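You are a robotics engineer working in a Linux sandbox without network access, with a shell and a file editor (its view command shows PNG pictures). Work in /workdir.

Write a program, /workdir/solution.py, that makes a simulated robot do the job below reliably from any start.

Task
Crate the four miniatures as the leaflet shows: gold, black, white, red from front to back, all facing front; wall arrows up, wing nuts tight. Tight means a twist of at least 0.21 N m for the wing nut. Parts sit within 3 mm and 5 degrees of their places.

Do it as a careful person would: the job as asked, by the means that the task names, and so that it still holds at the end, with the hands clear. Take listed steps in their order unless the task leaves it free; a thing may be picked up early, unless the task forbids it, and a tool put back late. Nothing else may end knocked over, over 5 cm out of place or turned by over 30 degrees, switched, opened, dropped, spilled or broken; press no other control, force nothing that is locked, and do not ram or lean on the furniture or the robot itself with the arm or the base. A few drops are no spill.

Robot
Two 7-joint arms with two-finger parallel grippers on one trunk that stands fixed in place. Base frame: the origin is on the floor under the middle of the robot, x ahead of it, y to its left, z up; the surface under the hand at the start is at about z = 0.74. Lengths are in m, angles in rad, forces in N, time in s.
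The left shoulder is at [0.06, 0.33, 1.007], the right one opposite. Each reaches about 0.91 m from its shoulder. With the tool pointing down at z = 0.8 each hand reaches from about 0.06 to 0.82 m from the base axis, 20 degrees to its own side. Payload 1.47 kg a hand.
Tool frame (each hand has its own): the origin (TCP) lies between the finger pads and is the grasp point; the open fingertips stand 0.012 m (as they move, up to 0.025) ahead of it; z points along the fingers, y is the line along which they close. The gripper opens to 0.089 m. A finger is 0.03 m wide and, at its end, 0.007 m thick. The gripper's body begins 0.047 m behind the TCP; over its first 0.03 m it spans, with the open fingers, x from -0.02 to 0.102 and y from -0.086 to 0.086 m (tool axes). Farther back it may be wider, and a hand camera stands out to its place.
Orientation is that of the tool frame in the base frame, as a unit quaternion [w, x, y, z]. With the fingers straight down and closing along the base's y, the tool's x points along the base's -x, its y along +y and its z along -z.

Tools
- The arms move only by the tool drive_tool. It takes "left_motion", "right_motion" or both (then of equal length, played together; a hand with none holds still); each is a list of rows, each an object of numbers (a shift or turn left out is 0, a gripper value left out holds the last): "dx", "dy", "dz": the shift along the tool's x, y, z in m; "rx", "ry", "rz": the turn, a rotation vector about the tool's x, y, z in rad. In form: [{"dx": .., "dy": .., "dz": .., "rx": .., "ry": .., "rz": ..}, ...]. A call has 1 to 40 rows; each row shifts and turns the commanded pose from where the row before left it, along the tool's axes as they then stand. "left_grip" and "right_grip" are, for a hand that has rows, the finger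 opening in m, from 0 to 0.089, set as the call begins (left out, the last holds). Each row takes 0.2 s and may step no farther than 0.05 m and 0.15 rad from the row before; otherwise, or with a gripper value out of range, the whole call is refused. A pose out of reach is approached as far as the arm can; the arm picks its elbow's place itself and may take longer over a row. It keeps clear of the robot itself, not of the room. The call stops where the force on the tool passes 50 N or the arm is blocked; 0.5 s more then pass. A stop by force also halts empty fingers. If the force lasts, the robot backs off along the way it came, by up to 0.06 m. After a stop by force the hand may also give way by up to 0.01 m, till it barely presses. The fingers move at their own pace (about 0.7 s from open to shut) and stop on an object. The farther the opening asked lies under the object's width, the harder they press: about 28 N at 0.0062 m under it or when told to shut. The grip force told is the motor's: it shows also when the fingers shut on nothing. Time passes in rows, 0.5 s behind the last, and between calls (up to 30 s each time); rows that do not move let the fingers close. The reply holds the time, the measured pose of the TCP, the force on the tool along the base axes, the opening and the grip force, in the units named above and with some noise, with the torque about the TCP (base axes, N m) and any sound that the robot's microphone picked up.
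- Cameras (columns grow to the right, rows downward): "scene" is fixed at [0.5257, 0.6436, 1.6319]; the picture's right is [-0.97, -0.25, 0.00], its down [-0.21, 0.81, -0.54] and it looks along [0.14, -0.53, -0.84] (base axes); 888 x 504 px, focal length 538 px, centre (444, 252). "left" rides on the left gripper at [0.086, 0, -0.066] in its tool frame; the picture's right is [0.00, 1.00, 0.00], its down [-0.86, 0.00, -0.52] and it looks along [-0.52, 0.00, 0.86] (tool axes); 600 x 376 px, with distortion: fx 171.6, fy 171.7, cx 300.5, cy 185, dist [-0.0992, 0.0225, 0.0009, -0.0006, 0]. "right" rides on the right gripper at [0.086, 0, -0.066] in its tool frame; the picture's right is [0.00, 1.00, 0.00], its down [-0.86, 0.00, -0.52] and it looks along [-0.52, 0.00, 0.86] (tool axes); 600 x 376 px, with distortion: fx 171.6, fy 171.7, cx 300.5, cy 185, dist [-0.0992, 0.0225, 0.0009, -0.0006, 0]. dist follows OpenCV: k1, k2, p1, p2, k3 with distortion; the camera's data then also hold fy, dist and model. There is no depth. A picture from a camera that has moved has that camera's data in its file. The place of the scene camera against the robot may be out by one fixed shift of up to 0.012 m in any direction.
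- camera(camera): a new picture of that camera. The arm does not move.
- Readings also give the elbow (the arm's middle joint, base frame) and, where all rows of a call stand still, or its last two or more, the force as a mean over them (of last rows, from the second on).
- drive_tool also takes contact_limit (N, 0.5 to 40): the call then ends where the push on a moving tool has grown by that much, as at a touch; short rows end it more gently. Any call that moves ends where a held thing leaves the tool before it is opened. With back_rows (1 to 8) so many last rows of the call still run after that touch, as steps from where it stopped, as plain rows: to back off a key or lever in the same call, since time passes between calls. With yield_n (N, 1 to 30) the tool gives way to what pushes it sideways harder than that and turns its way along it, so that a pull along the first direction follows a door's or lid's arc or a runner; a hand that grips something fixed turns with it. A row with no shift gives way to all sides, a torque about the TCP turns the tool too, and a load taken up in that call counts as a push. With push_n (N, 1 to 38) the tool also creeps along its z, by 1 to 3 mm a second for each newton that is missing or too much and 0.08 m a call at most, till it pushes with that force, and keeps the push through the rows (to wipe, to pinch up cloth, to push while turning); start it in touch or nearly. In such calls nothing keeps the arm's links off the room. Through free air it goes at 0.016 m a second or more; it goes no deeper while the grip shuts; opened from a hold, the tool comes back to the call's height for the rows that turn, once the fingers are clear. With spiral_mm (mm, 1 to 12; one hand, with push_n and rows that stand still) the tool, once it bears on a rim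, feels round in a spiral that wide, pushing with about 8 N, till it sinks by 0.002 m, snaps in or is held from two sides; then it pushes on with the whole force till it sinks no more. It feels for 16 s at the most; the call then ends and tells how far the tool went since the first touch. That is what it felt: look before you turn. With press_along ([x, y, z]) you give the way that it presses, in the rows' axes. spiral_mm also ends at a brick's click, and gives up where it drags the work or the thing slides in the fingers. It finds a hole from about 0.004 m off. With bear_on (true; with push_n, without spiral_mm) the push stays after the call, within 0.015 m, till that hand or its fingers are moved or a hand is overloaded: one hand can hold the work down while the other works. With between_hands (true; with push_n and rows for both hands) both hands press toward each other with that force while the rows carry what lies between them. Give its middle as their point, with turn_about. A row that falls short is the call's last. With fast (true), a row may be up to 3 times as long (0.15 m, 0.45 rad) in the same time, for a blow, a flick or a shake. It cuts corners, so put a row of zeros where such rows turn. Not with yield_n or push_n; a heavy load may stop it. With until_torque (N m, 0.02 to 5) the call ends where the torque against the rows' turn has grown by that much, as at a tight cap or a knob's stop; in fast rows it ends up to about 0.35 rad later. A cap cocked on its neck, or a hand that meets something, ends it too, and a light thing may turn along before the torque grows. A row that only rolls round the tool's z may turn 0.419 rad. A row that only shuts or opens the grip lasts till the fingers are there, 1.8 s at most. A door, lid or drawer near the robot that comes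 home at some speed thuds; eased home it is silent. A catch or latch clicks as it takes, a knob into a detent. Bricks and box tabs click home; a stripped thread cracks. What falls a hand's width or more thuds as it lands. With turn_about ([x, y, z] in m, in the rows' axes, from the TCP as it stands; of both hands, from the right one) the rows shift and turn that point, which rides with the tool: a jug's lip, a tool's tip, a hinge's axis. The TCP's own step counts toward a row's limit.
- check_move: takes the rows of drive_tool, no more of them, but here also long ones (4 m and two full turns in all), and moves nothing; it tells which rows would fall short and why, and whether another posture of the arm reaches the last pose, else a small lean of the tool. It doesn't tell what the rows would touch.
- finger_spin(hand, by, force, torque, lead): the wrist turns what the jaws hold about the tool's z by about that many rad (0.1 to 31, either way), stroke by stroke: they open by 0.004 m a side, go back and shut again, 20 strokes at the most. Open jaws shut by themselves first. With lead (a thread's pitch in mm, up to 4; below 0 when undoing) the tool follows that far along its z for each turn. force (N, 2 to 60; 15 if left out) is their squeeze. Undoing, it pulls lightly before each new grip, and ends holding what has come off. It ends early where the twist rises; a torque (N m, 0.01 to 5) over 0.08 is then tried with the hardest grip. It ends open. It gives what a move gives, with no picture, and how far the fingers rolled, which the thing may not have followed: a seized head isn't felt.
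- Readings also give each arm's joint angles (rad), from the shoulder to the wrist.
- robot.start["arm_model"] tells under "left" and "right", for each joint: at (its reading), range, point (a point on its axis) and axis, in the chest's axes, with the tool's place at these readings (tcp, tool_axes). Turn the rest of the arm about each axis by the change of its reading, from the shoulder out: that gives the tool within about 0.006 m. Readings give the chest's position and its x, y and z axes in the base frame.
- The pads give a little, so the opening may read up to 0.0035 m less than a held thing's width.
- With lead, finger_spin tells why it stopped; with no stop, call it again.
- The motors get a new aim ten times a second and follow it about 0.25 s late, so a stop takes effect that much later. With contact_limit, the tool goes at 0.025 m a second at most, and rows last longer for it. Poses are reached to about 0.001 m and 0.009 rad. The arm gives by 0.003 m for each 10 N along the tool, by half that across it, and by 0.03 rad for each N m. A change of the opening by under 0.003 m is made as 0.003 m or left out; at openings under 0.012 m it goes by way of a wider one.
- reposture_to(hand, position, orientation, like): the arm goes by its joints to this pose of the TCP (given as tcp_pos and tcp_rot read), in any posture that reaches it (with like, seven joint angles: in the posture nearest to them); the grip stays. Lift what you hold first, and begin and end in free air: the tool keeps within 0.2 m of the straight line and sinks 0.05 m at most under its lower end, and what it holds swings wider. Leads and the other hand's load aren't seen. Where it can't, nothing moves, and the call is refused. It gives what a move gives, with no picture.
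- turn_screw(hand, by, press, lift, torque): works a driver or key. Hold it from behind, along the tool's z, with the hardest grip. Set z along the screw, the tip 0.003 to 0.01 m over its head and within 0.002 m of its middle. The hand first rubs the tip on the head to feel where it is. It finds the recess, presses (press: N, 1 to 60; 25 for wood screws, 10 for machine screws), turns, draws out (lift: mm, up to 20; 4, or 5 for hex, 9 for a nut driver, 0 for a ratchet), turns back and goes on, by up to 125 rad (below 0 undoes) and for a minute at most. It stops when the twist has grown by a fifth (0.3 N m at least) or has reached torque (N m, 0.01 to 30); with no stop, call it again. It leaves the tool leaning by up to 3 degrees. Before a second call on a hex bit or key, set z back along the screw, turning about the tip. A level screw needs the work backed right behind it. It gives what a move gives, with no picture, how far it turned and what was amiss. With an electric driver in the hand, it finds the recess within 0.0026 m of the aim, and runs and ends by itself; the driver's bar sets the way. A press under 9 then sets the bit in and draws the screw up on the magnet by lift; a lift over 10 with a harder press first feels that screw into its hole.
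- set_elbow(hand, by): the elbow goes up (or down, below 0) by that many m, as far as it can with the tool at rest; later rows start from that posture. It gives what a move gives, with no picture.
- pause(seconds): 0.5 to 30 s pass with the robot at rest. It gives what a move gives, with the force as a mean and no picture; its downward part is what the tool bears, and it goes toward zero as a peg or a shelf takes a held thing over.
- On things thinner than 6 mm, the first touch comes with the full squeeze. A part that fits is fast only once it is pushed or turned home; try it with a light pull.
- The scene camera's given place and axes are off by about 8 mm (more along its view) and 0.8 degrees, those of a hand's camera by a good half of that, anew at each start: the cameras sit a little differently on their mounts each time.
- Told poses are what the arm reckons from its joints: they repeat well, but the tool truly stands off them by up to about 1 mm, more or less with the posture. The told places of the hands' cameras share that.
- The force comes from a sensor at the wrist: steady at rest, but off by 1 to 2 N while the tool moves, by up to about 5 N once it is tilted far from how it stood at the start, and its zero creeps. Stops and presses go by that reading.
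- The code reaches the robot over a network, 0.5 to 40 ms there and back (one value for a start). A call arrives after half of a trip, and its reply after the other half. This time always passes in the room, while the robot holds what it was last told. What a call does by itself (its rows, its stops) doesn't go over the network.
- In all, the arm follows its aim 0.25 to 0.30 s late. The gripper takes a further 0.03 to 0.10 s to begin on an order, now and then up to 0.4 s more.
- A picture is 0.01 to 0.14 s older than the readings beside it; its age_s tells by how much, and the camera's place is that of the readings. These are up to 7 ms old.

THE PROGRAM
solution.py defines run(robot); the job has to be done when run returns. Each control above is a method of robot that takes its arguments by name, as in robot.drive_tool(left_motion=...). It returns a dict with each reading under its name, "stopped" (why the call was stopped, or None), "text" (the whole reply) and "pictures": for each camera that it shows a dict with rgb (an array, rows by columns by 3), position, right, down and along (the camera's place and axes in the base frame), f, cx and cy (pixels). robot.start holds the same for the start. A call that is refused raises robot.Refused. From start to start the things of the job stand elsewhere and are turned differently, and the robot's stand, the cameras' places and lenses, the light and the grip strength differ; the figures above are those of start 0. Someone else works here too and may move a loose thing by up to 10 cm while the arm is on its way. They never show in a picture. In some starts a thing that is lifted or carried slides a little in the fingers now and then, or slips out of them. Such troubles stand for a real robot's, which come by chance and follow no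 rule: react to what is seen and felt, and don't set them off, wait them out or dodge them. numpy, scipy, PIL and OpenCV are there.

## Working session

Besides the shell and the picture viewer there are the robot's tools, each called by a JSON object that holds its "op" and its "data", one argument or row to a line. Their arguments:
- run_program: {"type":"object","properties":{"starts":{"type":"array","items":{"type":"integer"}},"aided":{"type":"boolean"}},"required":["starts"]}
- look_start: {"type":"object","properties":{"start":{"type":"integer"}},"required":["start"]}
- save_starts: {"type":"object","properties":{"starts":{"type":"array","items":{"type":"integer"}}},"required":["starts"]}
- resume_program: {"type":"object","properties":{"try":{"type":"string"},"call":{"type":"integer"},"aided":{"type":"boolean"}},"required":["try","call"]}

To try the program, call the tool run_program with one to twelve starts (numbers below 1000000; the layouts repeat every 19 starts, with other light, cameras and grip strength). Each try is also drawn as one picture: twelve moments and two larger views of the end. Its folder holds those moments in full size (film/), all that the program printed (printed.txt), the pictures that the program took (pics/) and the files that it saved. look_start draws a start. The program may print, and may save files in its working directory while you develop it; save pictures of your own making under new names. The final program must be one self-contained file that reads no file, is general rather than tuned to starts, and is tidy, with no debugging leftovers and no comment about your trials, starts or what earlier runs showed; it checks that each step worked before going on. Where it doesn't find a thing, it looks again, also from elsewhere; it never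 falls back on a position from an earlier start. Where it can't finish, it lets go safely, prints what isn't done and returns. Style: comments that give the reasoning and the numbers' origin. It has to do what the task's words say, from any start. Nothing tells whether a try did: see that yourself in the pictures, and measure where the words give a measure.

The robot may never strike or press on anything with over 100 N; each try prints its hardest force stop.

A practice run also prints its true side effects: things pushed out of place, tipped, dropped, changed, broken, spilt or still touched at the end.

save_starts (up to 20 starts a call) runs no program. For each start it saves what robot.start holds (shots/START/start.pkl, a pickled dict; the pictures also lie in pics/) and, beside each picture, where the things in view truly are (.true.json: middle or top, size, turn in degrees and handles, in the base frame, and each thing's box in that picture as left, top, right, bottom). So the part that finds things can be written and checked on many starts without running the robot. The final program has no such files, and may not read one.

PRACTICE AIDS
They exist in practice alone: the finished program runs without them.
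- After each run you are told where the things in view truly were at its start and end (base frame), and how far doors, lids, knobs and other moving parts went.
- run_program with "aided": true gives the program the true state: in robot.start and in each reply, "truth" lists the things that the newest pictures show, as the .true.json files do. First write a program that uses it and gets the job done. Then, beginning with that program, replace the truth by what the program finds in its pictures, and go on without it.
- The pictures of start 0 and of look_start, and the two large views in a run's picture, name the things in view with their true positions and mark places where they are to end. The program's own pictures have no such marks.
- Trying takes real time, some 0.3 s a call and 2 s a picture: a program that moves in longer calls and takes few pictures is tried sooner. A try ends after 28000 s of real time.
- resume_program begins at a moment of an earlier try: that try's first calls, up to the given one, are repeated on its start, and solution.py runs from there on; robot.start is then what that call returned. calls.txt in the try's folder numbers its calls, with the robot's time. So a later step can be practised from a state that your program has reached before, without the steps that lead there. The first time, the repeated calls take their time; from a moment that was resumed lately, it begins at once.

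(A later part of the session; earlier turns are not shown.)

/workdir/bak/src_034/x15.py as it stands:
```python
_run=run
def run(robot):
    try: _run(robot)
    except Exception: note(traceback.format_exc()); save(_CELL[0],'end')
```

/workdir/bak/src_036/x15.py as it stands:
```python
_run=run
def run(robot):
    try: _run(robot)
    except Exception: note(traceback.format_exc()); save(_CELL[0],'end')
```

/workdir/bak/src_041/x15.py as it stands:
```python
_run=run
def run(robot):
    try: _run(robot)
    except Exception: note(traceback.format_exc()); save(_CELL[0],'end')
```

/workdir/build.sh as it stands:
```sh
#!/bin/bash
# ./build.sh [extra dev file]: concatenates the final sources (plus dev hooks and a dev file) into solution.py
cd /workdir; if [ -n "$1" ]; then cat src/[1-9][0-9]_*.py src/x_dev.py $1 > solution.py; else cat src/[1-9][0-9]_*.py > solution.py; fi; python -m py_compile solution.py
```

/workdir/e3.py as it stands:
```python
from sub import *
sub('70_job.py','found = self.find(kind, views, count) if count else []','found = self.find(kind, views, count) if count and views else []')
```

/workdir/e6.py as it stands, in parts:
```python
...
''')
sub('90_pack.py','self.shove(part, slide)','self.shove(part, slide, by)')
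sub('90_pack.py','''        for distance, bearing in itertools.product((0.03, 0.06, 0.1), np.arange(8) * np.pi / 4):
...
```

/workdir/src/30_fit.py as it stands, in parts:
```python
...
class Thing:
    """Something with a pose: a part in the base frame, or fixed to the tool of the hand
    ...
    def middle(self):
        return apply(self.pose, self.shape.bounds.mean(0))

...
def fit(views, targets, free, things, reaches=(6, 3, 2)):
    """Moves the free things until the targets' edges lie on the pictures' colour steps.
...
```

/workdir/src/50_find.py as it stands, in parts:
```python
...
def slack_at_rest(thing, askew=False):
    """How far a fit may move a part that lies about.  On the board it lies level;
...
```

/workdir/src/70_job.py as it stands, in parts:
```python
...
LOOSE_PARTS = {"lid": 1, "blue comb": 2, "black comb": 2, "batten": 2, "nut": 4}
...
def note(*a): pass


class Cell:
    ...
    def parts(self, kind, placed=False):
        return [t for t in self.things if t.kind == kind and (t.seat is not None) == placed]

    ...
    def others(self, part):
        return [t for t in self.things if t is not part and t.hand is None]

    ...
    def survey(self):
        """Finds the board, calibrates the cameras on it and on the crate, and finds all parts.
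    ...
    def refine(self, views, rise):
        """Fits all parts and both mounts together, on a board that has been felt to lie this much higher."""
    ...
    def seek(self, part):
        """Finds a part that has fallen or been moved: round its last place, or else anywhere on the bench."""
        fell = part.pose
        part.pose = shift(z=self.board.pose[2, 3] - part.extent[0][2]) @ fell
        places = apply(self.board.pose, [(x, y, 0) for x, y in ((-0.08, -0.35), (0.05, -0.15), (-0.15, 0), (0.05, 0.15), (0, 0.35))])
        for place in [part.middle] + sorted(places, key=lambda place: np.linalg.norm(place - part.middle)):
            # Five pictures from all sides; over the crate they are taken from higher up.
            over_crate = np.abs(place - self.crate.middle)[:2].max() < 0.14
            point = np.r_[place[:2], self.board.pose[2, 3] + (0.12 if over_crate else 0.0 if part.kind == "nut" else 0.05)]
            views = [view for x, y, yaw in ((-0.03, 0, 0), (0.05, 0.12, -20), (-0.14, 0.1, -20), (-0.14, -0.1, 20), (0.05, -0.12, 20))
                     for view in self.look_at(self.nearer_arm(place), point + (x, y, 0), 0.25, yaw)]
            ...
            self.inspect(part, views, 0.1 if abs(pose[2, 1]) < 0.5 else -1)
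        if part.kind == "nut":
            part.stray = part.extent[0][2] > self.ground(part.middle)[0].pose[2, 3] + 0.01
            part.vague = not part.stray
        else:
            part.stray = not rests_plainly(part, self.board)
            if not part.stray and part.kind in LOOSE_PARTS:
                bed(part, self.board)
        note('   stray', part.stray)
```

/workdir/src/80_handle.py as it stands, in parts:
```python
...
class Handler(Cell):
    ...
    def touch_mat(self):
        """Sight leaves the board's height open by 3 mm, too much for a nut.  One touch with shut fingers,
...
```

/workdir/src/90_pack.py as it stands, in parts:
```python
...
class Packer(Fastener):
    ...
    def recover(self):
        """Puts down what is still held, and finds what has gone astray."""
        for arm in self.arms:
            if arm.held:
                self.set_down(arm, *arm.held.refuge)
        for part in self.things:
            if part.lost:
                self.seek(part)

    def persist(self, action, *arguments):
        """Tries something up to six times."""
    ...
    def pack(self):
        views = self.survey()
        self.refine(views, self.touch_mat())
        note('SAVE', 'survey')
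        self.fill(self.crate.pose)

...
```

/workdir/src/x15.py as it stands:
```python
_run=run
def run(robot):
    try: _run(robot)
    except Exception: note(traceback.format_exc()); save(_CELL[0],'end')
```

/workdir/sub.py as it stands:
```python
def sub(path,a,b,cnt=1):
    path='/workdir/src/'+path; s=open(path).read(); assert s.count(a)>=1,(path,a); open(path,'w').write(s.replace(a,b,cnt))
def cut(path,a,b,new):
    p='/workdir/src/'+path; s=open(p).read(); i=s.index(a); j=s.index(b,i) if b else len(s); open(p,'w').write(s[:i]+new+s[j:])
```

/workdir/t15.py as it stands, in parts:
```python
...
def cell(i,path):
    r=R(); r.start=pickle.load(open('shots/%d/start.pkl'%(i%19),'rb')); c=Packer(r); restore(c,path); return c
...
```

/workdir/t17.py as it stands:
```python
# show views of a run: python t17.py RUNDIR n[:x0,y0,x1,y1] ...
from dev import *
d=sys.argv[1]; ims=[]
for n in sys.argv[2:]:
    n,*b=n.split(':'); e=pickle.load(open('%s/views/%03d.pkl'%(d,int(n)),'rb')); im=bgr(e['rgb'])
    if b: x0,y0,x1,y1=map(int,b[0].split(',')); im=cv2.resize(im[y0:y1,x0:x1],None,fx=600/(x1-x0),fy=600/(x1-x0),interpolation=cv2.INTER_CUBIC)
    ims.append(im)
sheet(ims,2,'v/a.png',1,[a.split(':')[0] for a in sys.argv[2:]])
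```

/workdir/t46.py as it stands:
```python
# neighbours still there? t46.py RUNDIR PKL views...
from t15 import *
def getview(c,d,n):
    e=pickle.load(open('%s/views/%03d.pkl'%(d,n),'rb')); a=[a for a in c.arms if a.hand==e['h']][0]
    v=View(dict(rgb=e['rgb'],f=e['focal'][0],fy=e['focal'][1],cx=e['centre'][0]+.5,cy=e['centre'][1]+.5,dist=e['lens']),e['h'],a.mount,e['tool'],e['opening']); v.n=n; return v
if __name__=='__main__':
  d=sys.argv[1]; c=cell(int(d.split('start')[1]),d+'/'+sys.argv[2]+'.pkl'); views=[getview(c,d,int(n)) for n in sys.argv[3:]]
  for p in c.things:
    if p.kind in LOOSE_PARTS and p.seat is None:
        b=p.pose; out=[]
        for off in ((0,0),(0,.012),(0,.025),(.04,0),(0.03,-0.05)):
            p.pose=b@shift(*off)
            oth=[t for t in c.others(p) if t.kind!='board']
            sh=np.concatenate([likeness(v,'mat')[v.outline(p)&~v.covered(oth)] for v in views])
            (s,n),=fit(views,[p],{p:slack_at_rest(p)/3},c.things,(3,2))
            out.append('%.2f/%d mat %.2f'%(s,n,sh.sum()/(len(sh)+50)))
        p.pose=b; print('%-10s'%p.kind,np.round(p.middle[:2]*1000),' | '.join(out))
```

```bash
cd /workdir && python - <<'E'
from sub import *
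sub('90_pack.py','''        views = self.survey()
        self.refine(views, self.touch_mat())
''','''        self.refine(self.survey(), self.touch_mat())
''')
sub('90_pack.py','''        for part in self.things:
            if part.lost:
                self.seek(part)

    def persist''','''        for part in [t for t in self.things if t.lost]:
            self.doubt_neighbours(part, self.seek(part))
        for part in [t for t in self.things if t.lost]:
            self.seek(part)

    def persist''')
sub('70_job.py','''round its last place, or else anywhere on the bench."""''','''round its last place, or else anywhere on the bench.
        Returns the pictures that show it."""''')
sub('70_job.py','''        note('   stray', part.stray)
''','''        note('   stray', part.stray)
        return views

    def doubt_neighbours(self, part, views):
        """What lies round a part may have been moved too.  A part in its place shows 0.55 to 0.8 of its edges, the bare place under 0.4."""
        for other in self.others(part):
            if other.kind in LOOSE_PARTS and other.seat is None and np.linalg.norm(other.middle - part.middle) < 0.16:
                model = Thing(other.kind, other.pose)
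                (support, count), = fit(views, [model], {model: slack_at_rest(model) / 3}, self.others(other), (3, 2))
                other.lost |= support < 0.4 and count > 200
                note('   neighbour', other.kind, other.middle * 1000, '%.2f %d' % (support, count), 'DOUBT' * bool(other.lost))
''')
E
cat src/40_arm.py
```

```text
# ------------------------------------------------------------------ the arms

# The hand camera's place on the tool as the robot tells it; calibration corrects it.
TOLD_MOUNT = shift(0.0864, 0, -0.066) @ turn(-0.426, -0.4256, 1.528)
OPEN = 0.089
EMPTY = 0.0012      # jaws that stand closer than this hold nothing
ROW_KEYS = ("dx", "dy", "dz", "rx", "ry", "rz")


class Trouble(Exception):
    """A step did not work out."""


def pointing_down(point, yaw, lean=0.0):
    """A tool pose with the camera on the side that yaw names; lean lifts that side."""
    return flat(*point, yaw) @ turn(x=np.pi) @ turn(y=lean)


def between(a, b, share):
    """The pose that far along the straight way from a to b."""
    pose = a @ turn(*share * as_six(inverse(a) @ b)[3:])
    pose[:3, 3] = a[:3, 3] + share * (b[:3, 3] - a[:3, 3])
    return pose


class Linkage:
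    """An arm's joints, from the robot's own arm model."""

    MOVING = [0, 1, 3, 4, 5, 6]     # the third joint stays at 0, which keeps the elbow upright
    STRAIGHTEST = 0.65              # the elbow is straight at 0.4 rad, and stiff to steer near it

    def __init__(self, start, hand):
        model, chest = start["arm_model"][hand], np.array(start["chest axes"]).T
        self.at, self.range = np.array(model["at"]), np.array(model["range"])
        self.points = np.array(model["point"]) @ chest.T + start["chest position"]
        self.axes = unit(np.array(model["axis"]) @ chest.T)
        self.tool = np.eye(4)
        self.tool[:3, :3] = Rotation.from_matrix(chest @ np.array(model["tool_axes"]).T).as_matrix()
        self.tool[:3, 3] = chest @ model["tcp"] + start["chest position"]
        self.shoulder = self.points[1]
        # The wrist lies behind the TCP and beside the tool's axis, at most a stretched arm from the shoulder.
        wrist = apply(inverse(self.tool), self.points[5])
        self.behind, self.beside = wrist[2], np.hypot(*wrist[:2])
        self.stretch = np.linalg.norm(self.forward(self.STRAIGHTEST * np.eye(7)[3])[1][5] - self.shoulder)
        self.wrist_up = -np.sign(self.axes[6] @ self.tool[:3, 2])

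    def forward(self, angles):
        """The tool's pose, and each joint's place and axis."""
        turned, moved = np.eye(3), np.zeros(3)
        points, axes = np.empty((7, 3)), np.empty((7, 3))
        for k, change in enumerate(angles - self.at):
            points[k], axes[k] = turned @ self.points[k] + moved, turned @ self.axes[k]
            turned = turned @ cv2.Rodrigues(self.axes[k] * change)[0]
            moved = points[k] - turned @ self.points[k]
        pose = np.eye(4)
        pose[:3, :3], pose[:3, 3] = turned @ self.tool[:3, :3], turned @ self.tool[:3, 3] + moved
        return pose, points, axes

    def bulges(self, angles):
        """Balls (middle, radius) that cover the links; the elbow's and the wrist's motors stand out by 0.12 m."""
        _, points, axes = self.forward(angles)
        balls = [np.r_[points[joint] + share * (points[joint + 1] - points[joint]) + side * aside * axes[axis], radius]
                 for joint, share, axis, aside, radius in ((1, 0.0, 1, 0.03, 0.07), (1, 0.6, 1, 0.02, 0.06),
                                                           (3, 0.0, 3, 0.065, 0.06), (3, 0.35, 3, 0.05, 0.05),
                                                           (3, 0.7, 3, 0.01, 0.05), (3, 0.85, 5, 0.04, 0.045),
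                                                           (5, 0.0, 5, 0.02, 0.052), (5, 0.0, 5, 0.07, 0.05),
                                                           (5, 1.0, 5, 0.0, 0.045))
                 for side in SIDES]
        return np.array(balls + [np.r_[points[6] + up * axes[6] * self.wrist_up, 0.048] for up in (0.05, 0.1)])

    def may_reach(self, pose):
        """A quick test: the tool doesn't point upward, and the wrist is within the stretched arm's length."""
        x, y, z = apply(inverse(pose), self.shoulder)
        return pose[2, 2] < -0.3 and np.hypot(np.hypot(x, y) - self.beside, z - self.behind) < self.stretch

    def solve(self, pose, near=None):
        """The elbow-up joint angles for a pose, or None where it lies beyond safe reach."""
        if not self.may_reach(pose):
            return None
        if near is None:
            x, y, _ = pose[:3, 3] - 0.2 * pose[:3, 2] - self.shoulder
            bearing, sense = np.arctan2(y, x), np.sign(self.axes[0, 2])
            roll = wrap(bearing - np.arctan2(pose[0, 1], -pose[1, 1]))
            angles = np.array([sense * bearing, 0.2, 0, 1.7, 0, 1.2, sense * roll])
        else:
            angles = near * [1, 1, 0, 1, 1, 1, 1]
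        for _ in range(25):
            tool, points, axes = self.forward(angles)
            error = np.r_[pose[:3, 3] - tool[:3, 3], cv2.Rodrigues(pose[:3, :3] @ tool[:3, :3].T)[0].ravel()]
            if np.abs(error).max() < 2e-4:
                angles[6] = wrap(angles[6]) if near is None else angles[6]
                inside = (angles > self.range[:, 0] + 0.08) & (angles < self.range[:, 1] - 0.08)
                # A straight wrist (0 rad) would make its neighbours spin.
                return angles if inside.all() and angles[3] > self.STRAIGHTEST and angles[5] > 0.15 else None
            rates = np.c_[np.cross(axes, tool[:3, 3] - points), axes][self.MOVING].T
            step = rates.T @ np.linalg.solve(rates @ rates.T + 1e-5 * np.eye(6), error)
            angles[self.MOVING] += step * min(1, 0.4 / np.abs(step).max())
        return None


class Arm:
    """One arm with its gripper and camera."""

    def __init__(self, robot, hand):
        self.robot, self.hand, self.reply = robot, hand, robot.start
        self.linkage = Linkage(robot.start, hand)
        # The place told with a picture is the finer one; the plain readings lie up to 0.8 mm off it.
        # Any more than that along the line of sight is a camera that sits farther forward on its mount.
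        self.offset, picture = np.zeros(3), robot.start["pictures"][hand]
        ahead = (picture["position"] - (self.pose @ TOLD_MOUNT)[:3, 3]) @ picture["along"]
        self.told = TOLD_MOUNT @ shift(z=ahead * (abs(ahead) > 0.8 * MM))
        self.mount = Thing("mount", self.told)
        self.aim = self.pose
        self.held = self.other = None
        self.exit = []      # while the hand is down among the parts, the poses that lead back up
        # Parked, the hand stands high on its own side, out of the other's way.
        self.side = np.sign(self.linkage.shoulder[1])
        self.park = self.linkage.solve(pointing_down((0.38, 0.36 * self.side, 1.07), max(self.side, 0) * 40 * DEG))
        self.parked, self.parked_hull = False, self.hull(self.park)

    def hull(self, angles):
        """Balls (middle, radius) round the links, the gripper and what it holds."""
        hand = np.array([(0, 0, -0.03, 0.07), (0, 0, -0.11, 0.07), (0.08, 0, -0.08, 0.04)])
        if self.held:
            hand = np.vstack([hand, np.r_[self.held.middle, np.linalg.norm(np.diff(self.held.shape.bounds, axis=0)) / 2]])
        hand[:, :3] = apply(self.linkage.forward(angles)[0], hand[:, :3])
        return np.vstack([self.linkage.bulges(angles), hand])

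    def read(self, name):
        return np.array(self.reply[f"{self.hand}_{name}"], float)

    @property
    def pose(self):
        pose = shift(*self.read("tcp_pos") + self.offset)
        pose[:3, :3] = Rotation.from_quat(np.roll(self.read("tcp_rot"), -1)).as_matrix()
        return pose

    @property
    def angles(self):
        return self.read("joint angles")

    @property
    def opening(self):
        return float(self.read("grip_width"))

    def arrive(self, reply, goal):
        """Takes in a move's reply.  True if nothing stopped it."""
        self.reply = self.other.reply = reply
        distance, angle = gap(goal, self.pose)
        arrived = not reply["stopped"] and distance < 6 * MM and angle < 3 * DEG
        # Rows count from the last commanded pose, but after a stop from where the tool is.
        self.aim = goal if arrived else self.pose
        for arm in (self, self.other):
            if arm.held and arm.opening < EMPTY:
                part = arm.let_go()
                part.lost = True
                raise Trouble(f"the {part.kind} has left the fingers")
        if self.held and "left the tool" in (reply["stopped"] or ""):
            # Shutting the fingers fully tells whether it is gone or has only tumbled between them.
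            self.grip(0)
            raise Trouble(f"the {self.held.kind} has twisted in the fingers")
        return arrived

    def let_go(self):
        """Notes that the held part is on its own, and returns it."""
        part, self.held = self.held, None
        part.pose, part.shape, part.hand = self.pose @ part.pose, SHAPES[part.kind], None
        return part

    def drive(self, poses, opening=None, **options):
        """Leads the tool through the poses, one a row.  True if nothing stopped it."""
        for first in range(0, len(poses), 40):
            piece = poses[first:first + 40]
            rows = [dict(zip(ROW_KEYS, as_six(inverse(a) @ b).tolist()))
                    for a, b in zip([self.aim] + piece, piece)]
            if opening is not None:
                options[f"{self.hand}_grip"] = float(np.clip(opening, 0, OPEN))
            if not self.arrive(self.robot.drive_tool(**{f"{self.hand}_motion": rows}, **options), piece[-1]):
                return False
        return True

    def move(self, *goals, step=0.025, **options):
        """Straight moves, ending with two still rows, which give a steady force reading."""
        poses = [self.aim]
        for goal in goals:
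            start = poses[-1]
            distance, angle = gap(start, goal)
            count = int(max(distance / step, angle / 0.1)) + 1
            poses += [between(start, goal, (k + 1) / count) for k in range(count)]
        return self.drive(poses[1:] + [poses[-1]] * 2, **options)

    def retreat(self):
        """Rises into free air alongside the way by which the hand came down."""
        passed = [pose for pose in self.exit if pose[2, 3] < self.aim[2, 3] + 5 * MM] or self.exit[:1]
        goals = [shift(*pose[:2, 3] - passed[-1][:2, 3], pose[2, 3] - self.aim[2, 3]) @ self.aim
                 for pose in self.exit[len(passed):]]
        self.exit = []
        if goals:
            self.move(*goals, step=0.015)

    def roll(self, angle, step=0.4, **options):
        """Turns the tool about its own z, clockwise as seen from the wrist."""
        count = int(abs(angle) / step) + 1
        poses = [self.aim @ turn(z=angle * (k + 1) / count) for k in range(count)]
        return self.drive(poses + [poses[-1]] * 2, **options)

    def centre(self, goal):
        """Brings the tool to a pose as exactly as it goes: the joints settle in steps of about 1 mm,
        but are read finely.  Returns the shift of the aim that this took."""
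        extra = np.zeros(3)
        for _ in range(5):
            if not self.move(shift(*extra) @ goal):
                break
            off = goal[:3, 3] - self.pose[:3, 3]
            if np.linalg.norm(off[:2]) < 0.3 * MM:
                break
            extra = (extra + 0.7 * off).clip(-1.5 * MM, 1.5 * MM)
        return shift(*extra)

    def swing(self, angles):
        """Goes to a posture by its joints, as rows would let the elbow wander toward the room's wall.
        It goes in pieces: on a long swing the robot picks a path of its own."""
        start, self.parked = self.angles, False
        count = int(np.abs((angles - start) * (1, 1, 1, 1, 1.4, 1.4, 0.6)).max() / 1.2) + 1
        for piece in np.linspace(start, angles, count + 1)[1:]:
            goal = self.linkage.forward(piece)[0]
            quaternion = np.roll(Rotation.from_matrix(goal[:3, :3]).as_quat(), 1)
            try:
                reply = self.robot.reposture_to(hand=self.hand, position=(goal[:3, 3] - self.offset).tolist(),
                                                orientation=quaternion.tolist(), like=piece.tolist())
            except self.robot.Refused as refusal:
                note('REFUSED', self.angles, piece, refusal)
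                return False
            if not self.arrive(reply, goal):
                return False
        return True

    def grip(self, opening):
        self.drive([self.aim], opening)

    def look(self):
        return self.view(self.robot.camera(camera=self.hand)["pictures"][self.hand])

    def view(self, picture):
        camera = shift(*picture["position"])
        axes = np.array([picture[k] for k in ("right", "down", "along")]).T
        camera[:3, :3] = Rotation.from_matrix(axes).as_matrix()
        tool = camera @ inverse(self.told)
        change = tool[:3, 3] - self.pose[:3, 3]
        self.offset, self.aim = self.offset + change, shift(*change) @ self.aim
        return View(picture, self.hand, self.mount, tool, self.opening)
```

```bash
cd /workdir && rm -rf runs/0[0-2]*/views runs/03[0-3]*/views runs/0[0-3]*/pics && du -sh runs | cut -f1 && ./build.sh && cat > t47.py <<'E'
from t46 import *
d='runs/043_start132'; c=cell(132,d+'/survey.pkl'); views=[getview(c,d,n) for n in range(19,24)]
dev.note=print
c.doubt_neighbours(min(c.parts('black comb'),key=lambda p:p.middle[1]),views)
E
python t47.py | cut -c1-100; ./build.sh src/x15.py
```

```text
7.5G
   neighbour black comb [491.44 -50.23 761.9 ] 0.18 1977 DOUBT
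   neighbour nut [ 522.45 -183.57  755.55] 0.61 839 
   neighbour nut [ 476.78 -202.41  755.55] 0.65 796 
```

{"op": "run_program", "data": {
  "starts": [135,136,137,138,139,140,141,142]
}}

```text
start 135: the program ran to its end; ended at 2006 s after 1059 calls; force stops 0; side effects: none; picture: runs/044_start135/film.png
truly, at the start (base frame, m): gold framed miniature middle [0.517, 0.17, 0.794], turned -90.0 degrees; crate wall middle [0.597, 0.335, 0.805], turned -90.0 degrees; black framed miniature middle [0.357, 0.17, 0.794], turned -90.0 degrees; crate wall middle [0.517, 0.335, 0.805], turned -90.0 degrees; white framed miniature middle [0.597, 0.17, 0.794], turned -90.0 degrees; crate wall middle [0.437, 0.335, 0.805], turned -90.0 degrees; red framed miniature middle [0.437, 0.17, 0.794], turned -90.0 degrees; crate wall middle [0.357, 0.335, 0.805], turned -90.0 degrees; black foam comb middle [0.392, -0.15, 0.762], turned -90.0 degrees; blue foam comb middle [0.557, -0.15, 0.761], turned -90.0 degrees; lid batten middle [0.399, -0.015, 0.755], turned 0.0 degrees; black foam comb middle [0.295, -0.313, 0.753], turned 2.0 degrees; blue foam comb middle [0.537, -0.228, 0.761], turned -81.0 degrees; lid batten middle [0.319, 0.022, 0.755], turned 6.0 degrees; crate lid middle [0.613, -0.395, 0.763], turned 41.0 degrees; wing nut middle [0.425, -0.5, 0.747], turned 120.0 degrees
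truly, at the end (base frame, m): crate wall middle [0.533, 0.061, 0.827], turned -179.0 degrees; crate wall middle [0.536, -0.092, 0.827], turned -179.0 degrees; crate wall middle [0.458, -0.017, 0.827], turned -89.0 degrees; lid batten middle [0.536, -0.095, 0.895], turned -89.0 degrees; lid batten middle [0.532, 0.065, 0.895], turned -89.0 degrees; crate lid middle [0.535, -0.015, 0.897], turned 91.0 degrees; wing nut middle [0.455, -0.097, 0.91], turned 143.0 degrees; wing nut middle [0.614, 0.066, 0.91], turned -129.0 degrees; wing nut middle [0.616, -0.095, 0.91], turned -125.0 degrees; wing nut middle [0.453, 0.064, 0.91], turned -129.0 degrees
The crate is packed and shut.

start 136: the program ran to its end; ended at 843 s after 402 calls; force stops 1, the hardest at 50 N; side effects: none; picture: runs/044_start136/film.png
truly, at the start (base frame, m): gold framed miniature middle [0.467, 0.17, 0.794], turned -90.0 degrees; crate wall middle [0.547, 0.335, 0.805], turned -90.0 degrees; black framed miniature middle [0.307, 0.17, 0.794], turned -90.0 degrees; crate wall middle [0.467, 0.335, 0.805], turned -90.0 degrees; white framed miniature middle [0.547, 0.17, 0.794], turned -90.0 degrees; crate wall middle [0.387, 0.335, 0.805], turned -90.0 degrees; red framed miniature middle [0.387, 0.17, 0.794], turned -90.0 degrees; crate wall middle [0.307, 0.335, 0.805], turned -90.0 degrees; black foam comb middle [0.342, -0.15, 0.762], turned -90.0 degrees; blue foam comb middle [0.507, -0.15, 0.761], turned -90.0 degrees; lid batten middle [0.349, -0.015, 0.755], turned 0.0 degrees; black foam comb middle [0.265, -0.362, 0.762], turned -166.0 degrees; blue foam comb middle [0.507, -0.208, 0.761], turned -90.0 degrees; lid batten middle [0.297, -0.015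, 0.755], turned 0.0 degrees; crate lid middle [0.487, -0.345, 0.763], turned -90.0 degrees; wing nut middle [0.431, -0.471, 0.747], turned -83.0 degrees
truly, at the end (base frame, m): gold framed miniature middle [0.437, -0.014, 0.826], turned -89.0 degrees; crate wall middle [0.547, 0.335, 0.805], turned -90.0 degrees; black framed miniature middle [0.469, -0.017, 0.826], turned -89.0 degrees; crate wall middle [0.467, 0.335, 0.805], turned -90.0 degrees; white framed miniature middle [0.501, -0.015, 0.826], turned -89.0 degrees; crate wall middle [0.387, 0.335, 0.805], turned -90.0 degrees; red framed miniature middle [0.533, -0.017, 0.826], turned -89.0 degrees; crate wall middle [0.307, 0.335, 0.805], turned -90.0 degrees; black foam comb middle [0.485, 0.025, 0.784], turned -90.0 degrees; blue foam comb middle [0.485, 0.021, 0.869], turned -90.0 degrees; lid batten middle [0.349, -0.015, 0.755], turned 0.0 degrees; black foam comb middle [0.486, -0.055, 0.784], turned -90.0 degrees; blue foam comb middle [0.507, -0.207, 0.761], turned -90.0 degrees; lid batten middle [0.297, -0.015, 0.755], turned 0.0 degrees; crate lid middle [0.505, -0.321, 0.763], turned -90.0 degrees; wing nut middle [0.431, -0.471, 0.747], turned -83.0 degrees
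Stopped: the blue comb is not where it should be.  Not done: 2 x blue comb, 4 x wall, 1 x lid, 2 x batten, 4 x nut.

start 137: the program ran to its end; ended at 2713 s after 1412 calls; force stops 0; side effects: none; picture: runs/044_start137/film.png
truly, at the start (base frame, m): gold framed miniature middle [0.567, 0.27, 0.794], turned -90.0 degrees; crate wall middle [0.647, 0.435, 0.805], turned -90.0 degrees; black framed miniature middle [0.407, 0.27, 0.794], turned -90.0 degrees; crate wall middle [0.567, 0.435, 0.805], turned -90.0 degrees; white framed miniature middle [0.647, 0.27, 0.794], turned -90.0 degrees; crate wall middle [0.487, 0.435, 0.805], turned -90.0 degrees; red framed miniature middle [0.487, 0.27, 0.794], turned -90.0 degrees; crate wall middle [0.407, 0.435, 0.805], turned -90.0 degrees; black foam comb middle [0.442, -0.05, 0.762], turned -90.0 degrees; blue foam comb middle [0.607, -0.05, 0.761], turned -90.0 degrees; lid batten middle [0.449, 0.085, 0.755], turned 0.0 degrees; black foam comb middle [0.375, -0.251, 0.762], turned -27.0 degrees; blue foam comb middle [0.607, -0.108, 0.761], turned -90.0 degrees; lid batten middle [0.397, 0.085, 0.755], turned 0.0 degrees; crate lid middle [0.645, -0.261, 0.763], turned 12.0 degrees; wing nut middle [0.51, -0.165, 0.755], turned -162.0 degrees
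truly, at the end (base frame, m): crate wall middle [0.582, 0.008, 0.827], turned 180.0 degrees; crate wall middle [0.507, 0.086, 0.827], turned -90.0 degrees; lid batten middle [0.583, 0.006, 0.895], turned -90.0 degrees; lid batten middle [0.582, 0.166, 0.895], turned 90.0 degrees; crate lid middle [0.583, 0.086, 0.897], turned 89.0 degrees; wing nut middle [0.502, 0.005, 0.91], turned -126.0 degrees; wing nut middle [0.503, 0.166, 0.91], turned 51.0 degrees; wing nut middle [0.663, 0.004, 0.91], turned -126.0 degrees; wing nut middle [0.664, 0.165, 0.91], turned -32.0 degrees; crating job board middle [0.527, 0.085, 0.754], turned -90.0 degrees; crate base middle [0.583, 0.085, 0.831], turned -90.0 degrees
The crate is packed and shut.

start 138: the program ran to its end; ended at 2506 s after 1280 calls; force stops 0; side effects: none; picture: runs/044_start138/film.png
truly, at the start (base frame, m): gold framed miniature middle [0.467, 0.27, 0.794], turned -90.0 degrees; crate wall middle [0.547, 0.435, 0.805], turned -90.0 degrees; black framed miniature middle [0.307, 0.27, 0.794], turned -90.0 degrees; crate wall middle [0.467, 0.435, 0.805], turned -90.0 degrees; white framed miniature middle [0.547, 0.27, 0.794], turned -90.0 degrees; crate wall middle [0.387, 0.435, 0.805], turned -90.0 degrees; red framed miniature middle [0.387, 0.27, 0.794], turned -90.0 degrees; crate wall middle [0.307, 0.435, 0.805], turned -90.0 degrees; black foam comb middle [0.356, 0.002, 0.762], turned 11.0 degrees; blue foam comb middle [0.507, -0.05, 0.761], turned -90.0 degrees; lid batten middle [0.344, 0.193, 0.755], turned -2.0 degrees; black foam comb middle [0.245, -0.308, 0.759], turned 165.0 degrees; blue foam comb middle [0.583, -0.114, 0.761], turned -113.0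 degrees; lid batten middle [0.297, 0.085, 0.755], turned 0.0 degrees; crate lid middle [0.48, -0.302, 0.763], turned 125.0 degrees; wing nut middle [0.327, -0.17, 0.758], turned 0.0 degrees
truly, at the end (base frame, m): crate wall middle [0.489, 0.163, 0.827], turned -180.0 degrees; crate wall middle [0.489, 0.01, 0.827], turned -180.0 degrees; lid batten middle [0.489, 0.006, 0.895], turned 91.0 degrees; lid batten middle [0.488, 0.166, 0.895], turned 90.0 degrees; crate lid middle [0.488, 0.086, 0.897], turned 90.0 degrees; wing nut middle [0.409, 0.005, 0.91], turned 53.0 degrees; wing nut middle [0.409, 0.166, 0.91], turned 138.0 degrees; wing nut middle [0.57, 0.006, 0.91], turned -37.0 degrees; wing nut middle [0.57, 0.167, 0.91], turned 61.0 degrees; crate base middle [0.489, 0.086, 0.831], turned -90.0 degrees; crating job board middle [0.427, 0.085, 0.754], turned -90.0 degrees
The crate is packed and shut.

start 139: the program ran to its end; ended at 2353 s after 1201 calls; force stops 0; side effects: none; picture: runs/044_start139/film.png
truly, at the start (base frame, m): gold framed miniature middle [0.517, 0.27, 0.794], turned -90.0 degrees; crate wall middle [0.597, 0.435, 0.805], turned -90.0 degrees; black framed miniature middle [0.357, 0.27, 0.794], turned -90.0 degrees; crate wall middle [0.517, 0.435, 0.805], turned -90.0 degrees; white framed miniature middle [0.597, 0.27, 0.794], turned -90.0 degrees; crate wall middle [0.437, 0.435, 0.805], turned -90.0 degrees; red framed miniature middle [0.437, 0.27, 0.794], turned -90.0 degrees; crate wall middle [0.357, 0.435, 0.805], turned -90.0 degrees; black foam comb middle [0.392, -0.05, 0.762], turned -90.0 degrees; blue foam comb middle [0.557, -0.05, 0.761], turned -90.0 degrees; lid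 batten middle [0.399, 0.085, 0.755], turned 0.0 degrees; black foam comb middle [0.305, -0.177, 0.76], turned 12.0 degrees; blue foam comb middle [0.606, -0.146, 0.761], turned 81.0 degrees; lid batten middle [0.347, 0.085, 0.755], turned 0.0 degrees; crate lid middle [0.53, -0.335, 0.763], turned 105.0 degrees; wing nut middle [0.374, -0.283, 0.756], turned 78.0 degrees
truly, at the end (base frame, m): crate wall middle [0.535, 0.009, 0.827], turned 180.0 degrees; crate wall middle [0.459, 0.085, 0.827], turned -90.0 degrees; lid batten middle [0.534, 0.166, 0.895], turned -90.0 degrees; lid batten middle [0.535, 0.006, 0.895], turned -90.0 degrees; crate lid middle [0.536, 0.086, 0.897], turned 90.0 degrees; wing nut middle [0.616, 0.165, 0.91], turned -36.0 degrees; wing nut middle [0.455, 0.166, 0.91], turned -41.0 degrees; wing nut middle [0.454, 0.005, 0.91], turned 50.0 degrees; wing nut middle [0.615, 0.004, 0.91], turned 51.0 degrees; crating job board middle [0.477, 0.085, 0.754], turned -90.0 degrees; crate base middle [0.535, 0.085, 0.831], turned -90.0 degrees
The crate is packed and shut.

start 140: the program ran to its end; ended at 2270 s after 1166 calls; force stops 0; side effects: none; picture: runs/044_start140/film.png
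truly, at the start (base frame, m): gold framed miniature middle [0.617, 0.22, 0.794], turned -90.0 degrees; crate wall middle [0.697, 0.385, 0.805], turned -90.0 degrees; black framed miniature middle [0.457, 0.22, 0.794], turned -90.0 degrees; crate wall middle [0.617, 0.385, 0.805], turned -90.0 degrees; white framed miniature middle [0.697, 0.22, 0.794], turned -90.0 degrees; crate wall middle [0.537, 0.385, 0.805], turned -90.0 degrees; red framed miniature middle [0.537, 0.22, 0.794], turned -90.0 degrees; crate wall middle [0.457, 0.385, 0.805], turned -90.0 degrees; black foam comb middle [0.492, -0.1, 0.762], turned -90.0 degrees; blue foam comb middle [0.657, -0.1, 0.761], turned -90.0 degrees; lid batten middle [0.499, 0.035, 0.755], turned 0.0 degrees; black foam comb middle [0.492, -0.158, 0.762], turned -90.0 degrees; blue foam comb middle [0.657, -0.158, 0.761], turned -90.0 degrees; lid batten middle [0.447, 0.035, 0.755], turned 0.0 degrees; crate lid middle [0.716, -0.33, 0.763], turned 103.0 degrees; wing nut middle [0.583, -0.402, 0.748], turned -106.0 degrees
truly, at the end (base frame, m): crate wall middle [0.635, 0.113, 0.827], turned -180.0 degrees; crate wall middle [0.635, -0.04, 0.827], turned 180.0 degrees; crate wall middle [0.558, 0.036, 0.827], turned -90.0 degrees; lid batten middle [0.634, 0.116, 0.895], turned 90.0 degrees; lid batten middle [0.635, -0.044, 0.895], turned -90.0 degrees; crate lid middle [0.636, 0.037, 0.897], turned 90.0 degrees; wing nut middle [0.715, -0.044, 0.91], turned -130.0 degrees; wing nut middle [0.554, -0.044, 0.91], turned -128.0 degrees; wing nut middle [0.715, 0.117, 0.91], turned -37.0 degrees; wing nut middle [0.554, 0.117, 0.91], turned -36.0 degrees
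The crate is packed and shut.

start 141: the program ran to its end; ended at 16 s after 10 calls; force stops 0; side effects: none; picture: runs/044_start141/film.png
truly, at the start (base frame, m): gold framed miniature middle [0.467, 0.22, 0.794], turned -90.0 degrees; crate wall middle [0.547, 0.385, 0.805], turned -90.0 degrees; black framed miniature middle [0.307, 0.22, 0.794], turned -90.0 degrees; crate wall middle [0.467, 0.385, 0.805], turned -90.0 degrees; white framed miniature middle [0.547, 0.22, 0.794], turned -90.0 degrees; crate wall middle [0.387, 0.385, 0.805], turned -90.0 degrees; red framed miniature middle [0.387, 0.22, 0.794], turned -90.0 degrees; crate wall middle [0.307, 0.385, 0.805], turned -90.0 degrees; black foam comb middle [0.342, -0.1, 0.762], turned -90.0 degrees; blue foam comb middle [0.507, -0.1, 0.761], turned -90.0 degrees; lid batten middle [0.349, 0.035, 0.755], turned 0.0 degrees; black foam comb middle [0.342, -0.158, 0.762], turned -90.0 degrees; blue foam comb middle [0.5, -0.177, 0.761], turned 94.0 degrees; lid batten middle [0.275, 0.224, 0.755], turned -179.0 degrees; crate lid middle [0.492, -0.326, 0.763], turned -102.0 degrees; wing nut middle [0.331, -0.426, 0.747], turned 81.0 degrees
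truly, at the end (base frame, m): gold framed miniature middle [0.467, 0.22, 0.794], turned -90.0 degrees; crate wall middle [0.547, 0.385, 0.805], turned -90.0 degrees; black framed miniature middle [0.307, 0.22, 0.794], turned -90.0 degrees; crate wall middle [0.467, 0.385, 0.805], turned -90.0 degrees; white framed miniature middle [0.547, 0.22, 0.794], turned -90.0 degrees; crate wall middle [0.387, 0.385, 0.805], turned -90.0 degrees; red framed miniature middle [0.387, 0.22, 0.794], turned -90.0 degrees; crate wall middle [0.307, 0.385, 0.805], turned -90.0 degrees; black foam comb middle [0.342, -0.1, 0.762], turned -90.0 degrees; blue foam comb middle [0.507, -0.1, 0.761], turned -90.0 degrees; lid batten middle [0.349, 0.035, 0.755], turned 0.0 degrees; black foam comb middle [0.342, -0.158, 0.762], turned -90.0 degrees; blue foam comb middle [0.5, -0.177, 0.761], turned 94.0 degrees; lid batten middle [0.275, 0.224, 0.755], turned -179.0 degrees; crate lid middle [0.492, -0.326, 0.763], turned -102.0 degrees; wing nut middle [0.331, -0.426, 0.747], turned 81.0 degrees
Stopped: the crate is not in sight.  Not done: 2 x black comb, 4 x miniature, 2 x blue comb, 4 x wall, 1 x lid, 2 x batten, 4 x nut.

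start 142: the program ran to its end; ended at 2333 s after 1174 calls; force stops 0; side effects: none; picture: runs/044_start142/film.png
truly, at the start (base frame, m): gold framed miniature middle [0.667, 0.27, 0.794], turned -90.0 degrees; crate wall middle [0.747, 0.435, 0.805], turned -90.0 degrees; black framed miniature middle [0.507, 0.27, 0.794], turned -90.0 degrees; crate wall middle [0.667, 0.435, 0.805], turned -90.0 degrees; white framed miniature middle [0.747, 0.27, 0.794], turned -90.0 degrees; crate wall middle [0.587, 0.435, 0.805], turned -90.0 degrees; red framed miniature middle [0.587, 0.27, 0.794], turned -90.0 degrees; crate wall middle [0.507, 0.435, 0.805], turned -90.0 degrees; black foam comb middle [0.542, -0.05, 0.762], turned -90.0 degrees; blue foam comb middle [0.707, -0.05, 0.761], turned -90.0 degrees; lid batten middle [0.54, 0.101, 0.755], turned 166.0 degrees; black foam comb middle [0.542, -0.108, 0.762], turned -90.0 degrees; blue foam comb middle [0.501, -0.321, 0.761], turned 17.0 degrees; lid batten middle [0.475, 0.075, 0.755], turned -1.0 degrees; crate lid middle [0.782, -0.266, 0.763], turned -149.0 degrees; wing nut middle [0.575, -0.176, 0.756], turned 94.0 degrees
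truly, at the end (base frame, m): crate wall middle [0.686, 0.159, 0.827], turned -179.0 degrees; crate wall middle [0.61, 0.082, 0.827], turned -89.0 degrees; lid batten middle [0.686, 0.163, 0.895], turned -89.0 degrees; lid batten middle [0.688, 0.003, 0.895], turned 91.0 degrees; crate lid middle [0.688, 0.083, 0.897], turned -89.0 degrees; wing nut middle [0.766, 0.164, 0.91], turned 56.0 degrees; wing nut middle [0.605, 0.163, 0.91], turned -37.0 degrees; wing nut middle [0.768, 0.003, 0.91], turned 51.0 degrees; wing nut middle [0.607, 0.002, 0.91], turned -128.0 degrees
The crate is packed and shut.
```

```bash
cd /workdir; cut -c1-200 runs/044_start141/log.txt | head -8; grep SAVE runs/044_start137/log.txt | cut -c1-80 | sed -n '1p;10p;$p'; echo; grep -vE "crate 0|  try" runs/044_start136/log.txt | awk '$1>520' | cut -c1-200 | head -70; python t17.py runs/044_start141 0 1 2 3
```

```text
  13.2 cpu  1.3 crate 0.11920188 [ 98.   116.     0.     0.     0.   349.07]
  13.2 cpu  1.3 Traceback (most recent call last):
  File "solution.py", line 2822, in run
    packer.pack()
    ~~~~~~~~~~~^^
  File "solution.py", line 2783, in pack
    self.refine(self.survey(), self.touch_mat())
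                ~~~~~~~~~~~^^
 111.4 cpu 52.9 SAVE survey VmHWM:370 VmRSS:310 RssAnon:258
 718.3 cpu 87.5 SAVE step8 VmHWM:370 VmRSS:313 RssAnon:261
2713.2 cpu210.8 SAVE end VmHWM:370 VmRSS:317 RssAnon:263

 533.6 cpu 92.1    located 0.64 (array([ 506.76, -207.67,  766.17]), array([0.  , 0.01, 1.  ]))
 533.6 cpu 92.1 SOUGHT blue comb [ 508.72 -208.6   766.04] (array([ 506.73, -207.84,  754.17]), array([0.  , 0.01, 1.  ])) [62, 63, 64, 65, 66]
 533.6 cpu 92.1    stray False
 533.6 cpu 92.2    neighbour lid [ 486.54 -345.36  768.02] 0.17 2175 DOUBT
 533.6 cpu 92.3    neighbour blue comb [ 506.83 -150.7   766.02] 0.71 957 
 565.5 cpu102.3    located 0.77 (array([ 504.72, -321.28,  768.61]), array([0.  , 0.01, 1.  ]))
 565.5 cpu102.3 SOUGHT lid [ 486.54 -345.36  768.02] (array([ 504.66, -321.41,  754.61]), array([0.  , 0.01, 1.  ])) [67, 68, 69, 70, 71]
 565.5 cpu102.3    stray False
 565.5 cpu103.0 MOVE blue comb None right cost 0.0 lean 0 open 0.031 0.040 11 6 from [ 506.83 -150.7   766.02]
 587.1 cpu103.0    confirm 0.87 124 [ 1.73  0.26 -0.13  0.16 -0.23 -1.95] views 72
 592.7 cpu103.0    down [ 0.14  0.08  0.3   1.84 -0.23 -3.57] [ 0.1 -0.4  0. ] None q3 0.35
 593.6 cpu103.0    shut 0.0 [0.  0.  0.6] 22.9
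 597.1 cpu103.0 TROUBLE the blue comb is not where it should be None [0.0224, 0.0308]
 610.8 cpu115.2    located 0.62 (array([ 506.63, -151.32,  767.18]), array([-0.  , -0.04,  1.  ]))
 610.8 cpu115.2 SOUGHT blue comb [ 508.56 -150.45  766.03] (array([ 506.59, -151.79,  755.18]), array([-0.  , -0.04,  1.  ])) [73, 74, 75, 76, 77]
 610.8 cpu115.2    stray False
 610.8 cpu115.2    neighbour blue comb [ 506.76 -207.67  766.02] 0.74 1056 
 610.8 cpu115.9 MOVE blue comb None right cost 0.0 lean 0 open 0.031 0.040 11 6 from [ 506.63 -151.32  766.02]
 637.4 cpu116.0    confirm 0.91 124 [-2.28  0.67 -0.3  -0.45  0.39  2.3 ] views 78
 642.9 cpu116.0    down [-0.12 -0.38  0.76  1.52  1.62  4.28] [-0.2 -0.3 -0.2] None q3 0.01
 644.0 cpu116.0    shut 0.0 [-0.1 -0.1  0.5] 21.7
 647.3 cpu116.0 TROUBLE the blue comb is not where it should be None [0.0224, 0.0308]
 666.1 cpu127.3    located 0.65 (array([ 506.32, -150.51,  766.78]), array([-0.  , -0.05,  1.  ]))
 666.1 cpu127.3 SOUGHT blue comb [ 504.35 -150.67  766.05] (array([ 506.37, -149.89,  754.8 ]), array([-0.  , -0.05,  1.  ])) [79, 80, 81, 82, 83]
 666.1 cpu127.3    stray False
 666.1 cpu127.3    neighbour blue comb [ 506.76 -207.67  766.02] 0.76 1061 
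 666.1 cpu128.2 MOVE blue comb None right cost 0.0 lean 0 open 0.031 0.040 11 6 from [ 506.32 -150.51  766.02]
 688.5 cpu128.2    confirm 0.85 133 [-2.17  0.04 -0.06 -0.16  0.18  2.65] views 84
 694.2 cpu128.3    down [ 0.28 -0.15 -0.21  1.81 -0.17 -3.41] [-0.1 -0.3  0.1] None q3 0.17
 695.3 cpu128.3    shut 0.0 [-0.3 -0.4  0.8] 22.1
 698.8 cpu128.3 TROUBLE the blue comb is not where it should be None [0.0224, 0.0308]
 712.7 cpu139.7    located 0.62 (array([ 506.81, -150.54,  768.62]), array([-0.  ,  0.19,  0.98]))
 712.7 cpu139.7 SOUGHT blue comb [ 508.49 -150.53  766.03] (array([ 506.75, -148.29,  756.83]), array([-0.  ,  0.19,  0.98])) [85, 86, 87, 88, 89]
 712.7 cpu139.7    stray False
 712.7 cpu139.8    neighbour blue comb [ 506.76 -207.67  766.02] 0.73 1056 
 712.7 cpu140.5 MOVE blue comb None right cost 0.0 lean 0 open 0.031 0.040 11 6 from [ 506.81 -150.54  766.03]
 738.1 cpu140.6    confirm 0.91 124 [-2.14 -1.65 -0.17 -0.86  0.43 -0.58] views 90
 743.6 cpu140.6    down [-0.2  -0.19 -0.52  2.26 -2.44  2.65] [-0.1 -0.2  0. ] None q3 0.01
 744.8 cpu140.6    shut 0.0 [ 0.3 -0.5  0.5] 22.1
 747.8 cpu140.6 TROUBLE the blue comb is not where it should be None [0.0224, 0.0308]
 765.8 cpu149.4    located 0.64 (array([ 507.04, -152.89,  766.11]), array([-0.  , -0.05,  1.  ]))
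 765.8 cpu149.4 SOUGHT blue comb [ 504.7  -152.21  766.05] (array([ 507.02, -153.52,  754.13]), array([-0.  , -0.05,  1.  ])) [91, 92, 93, 94, 95]
 765.8 cpu149.4    stray False
 765.8 cpu149.5    neighbour blue comb [ 506.76 -207.67  766.02] 0.76 1061 
 765.8 cpu150.2 MOVE blue comb None right cost 0.9 lean 19 open 0.035 0.040 11 6 from [ 507.04 -152.89  766.02]
 786.4 cpu150.2    confirm 0.94 106 [-0.14  0.42  0.12 -0.01 -0.2   0.87] views 96
 791.9 cpu150.2    down [-0.44 -0.08  0.78 -0.39  2.4   2.83] [ 0.  -0.3 -0.1] None q3 -0.06
 792.8 cpu150.3    shut 16.4 [0.  1.1 1.9] 27.8
 794.8 cpu150.3    lifted [ 0.1 -0.4 -0.1] 0.016
 803.6 cpu150.3    watch True [-0.14  0.08  0.03]
 803.6 cpu150.9     blue comb 0.83 254 [  0.2    0.04  -0.25   8.24  -1.48 -12.56]
 808.8 cpu151.5     blue comb 0.82 277 [  0.04   0.05   0.03   8.75   0.82 -11.03]
 820.8 cpu151.5    stop [0.   0.21 0.03] [ 0.1 -0.1  0.5]
 820.8 cpu151.5    lowered [0.   0.21 0.03] [ 0.1 -0.1  0.5] q3 0.24
 820.8 cpu151.5    feel (0, 0)
 821.7 cpu151.5    open [ 0.  -0.3  0. ]
 826.2 cpu152.1     blue comb 0.91 260 [ -0.67  36.29 108.05  16.15   2.02   5.19]
 826.2 cpu152.1    PLACED blue comb off 4.0 mm 1.0 deg [484.15  20.71 873.95]
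 836.8 cpu152.8     blue comb 0.80 481 [ -0.58  36.79 108.97  36.35  -3.82   7.59]
 836.8 cpu152.8    PLACED blue comb off 3.8 mm 2.1 deg [484.16  20.65 874.18]
 836.8 cpu152.8 TROUBLE the blue comb is not where it should be None [0.0224, 0.0396]
 836.8 cpu152.8 Traceback (most recent call last):
  File "solution.py", line 2822, in run
    packer.pack()
    ~~~~~~~~~~~^^
  File "solution.py", line 2785, in pack
    self.fill(self.crate.pose)
    ~~~~~~~~~^^^^^^^^^^^^^^^^^
  File "solution.py", line 2793, in fill
    self.reach_step(number + 1)
```

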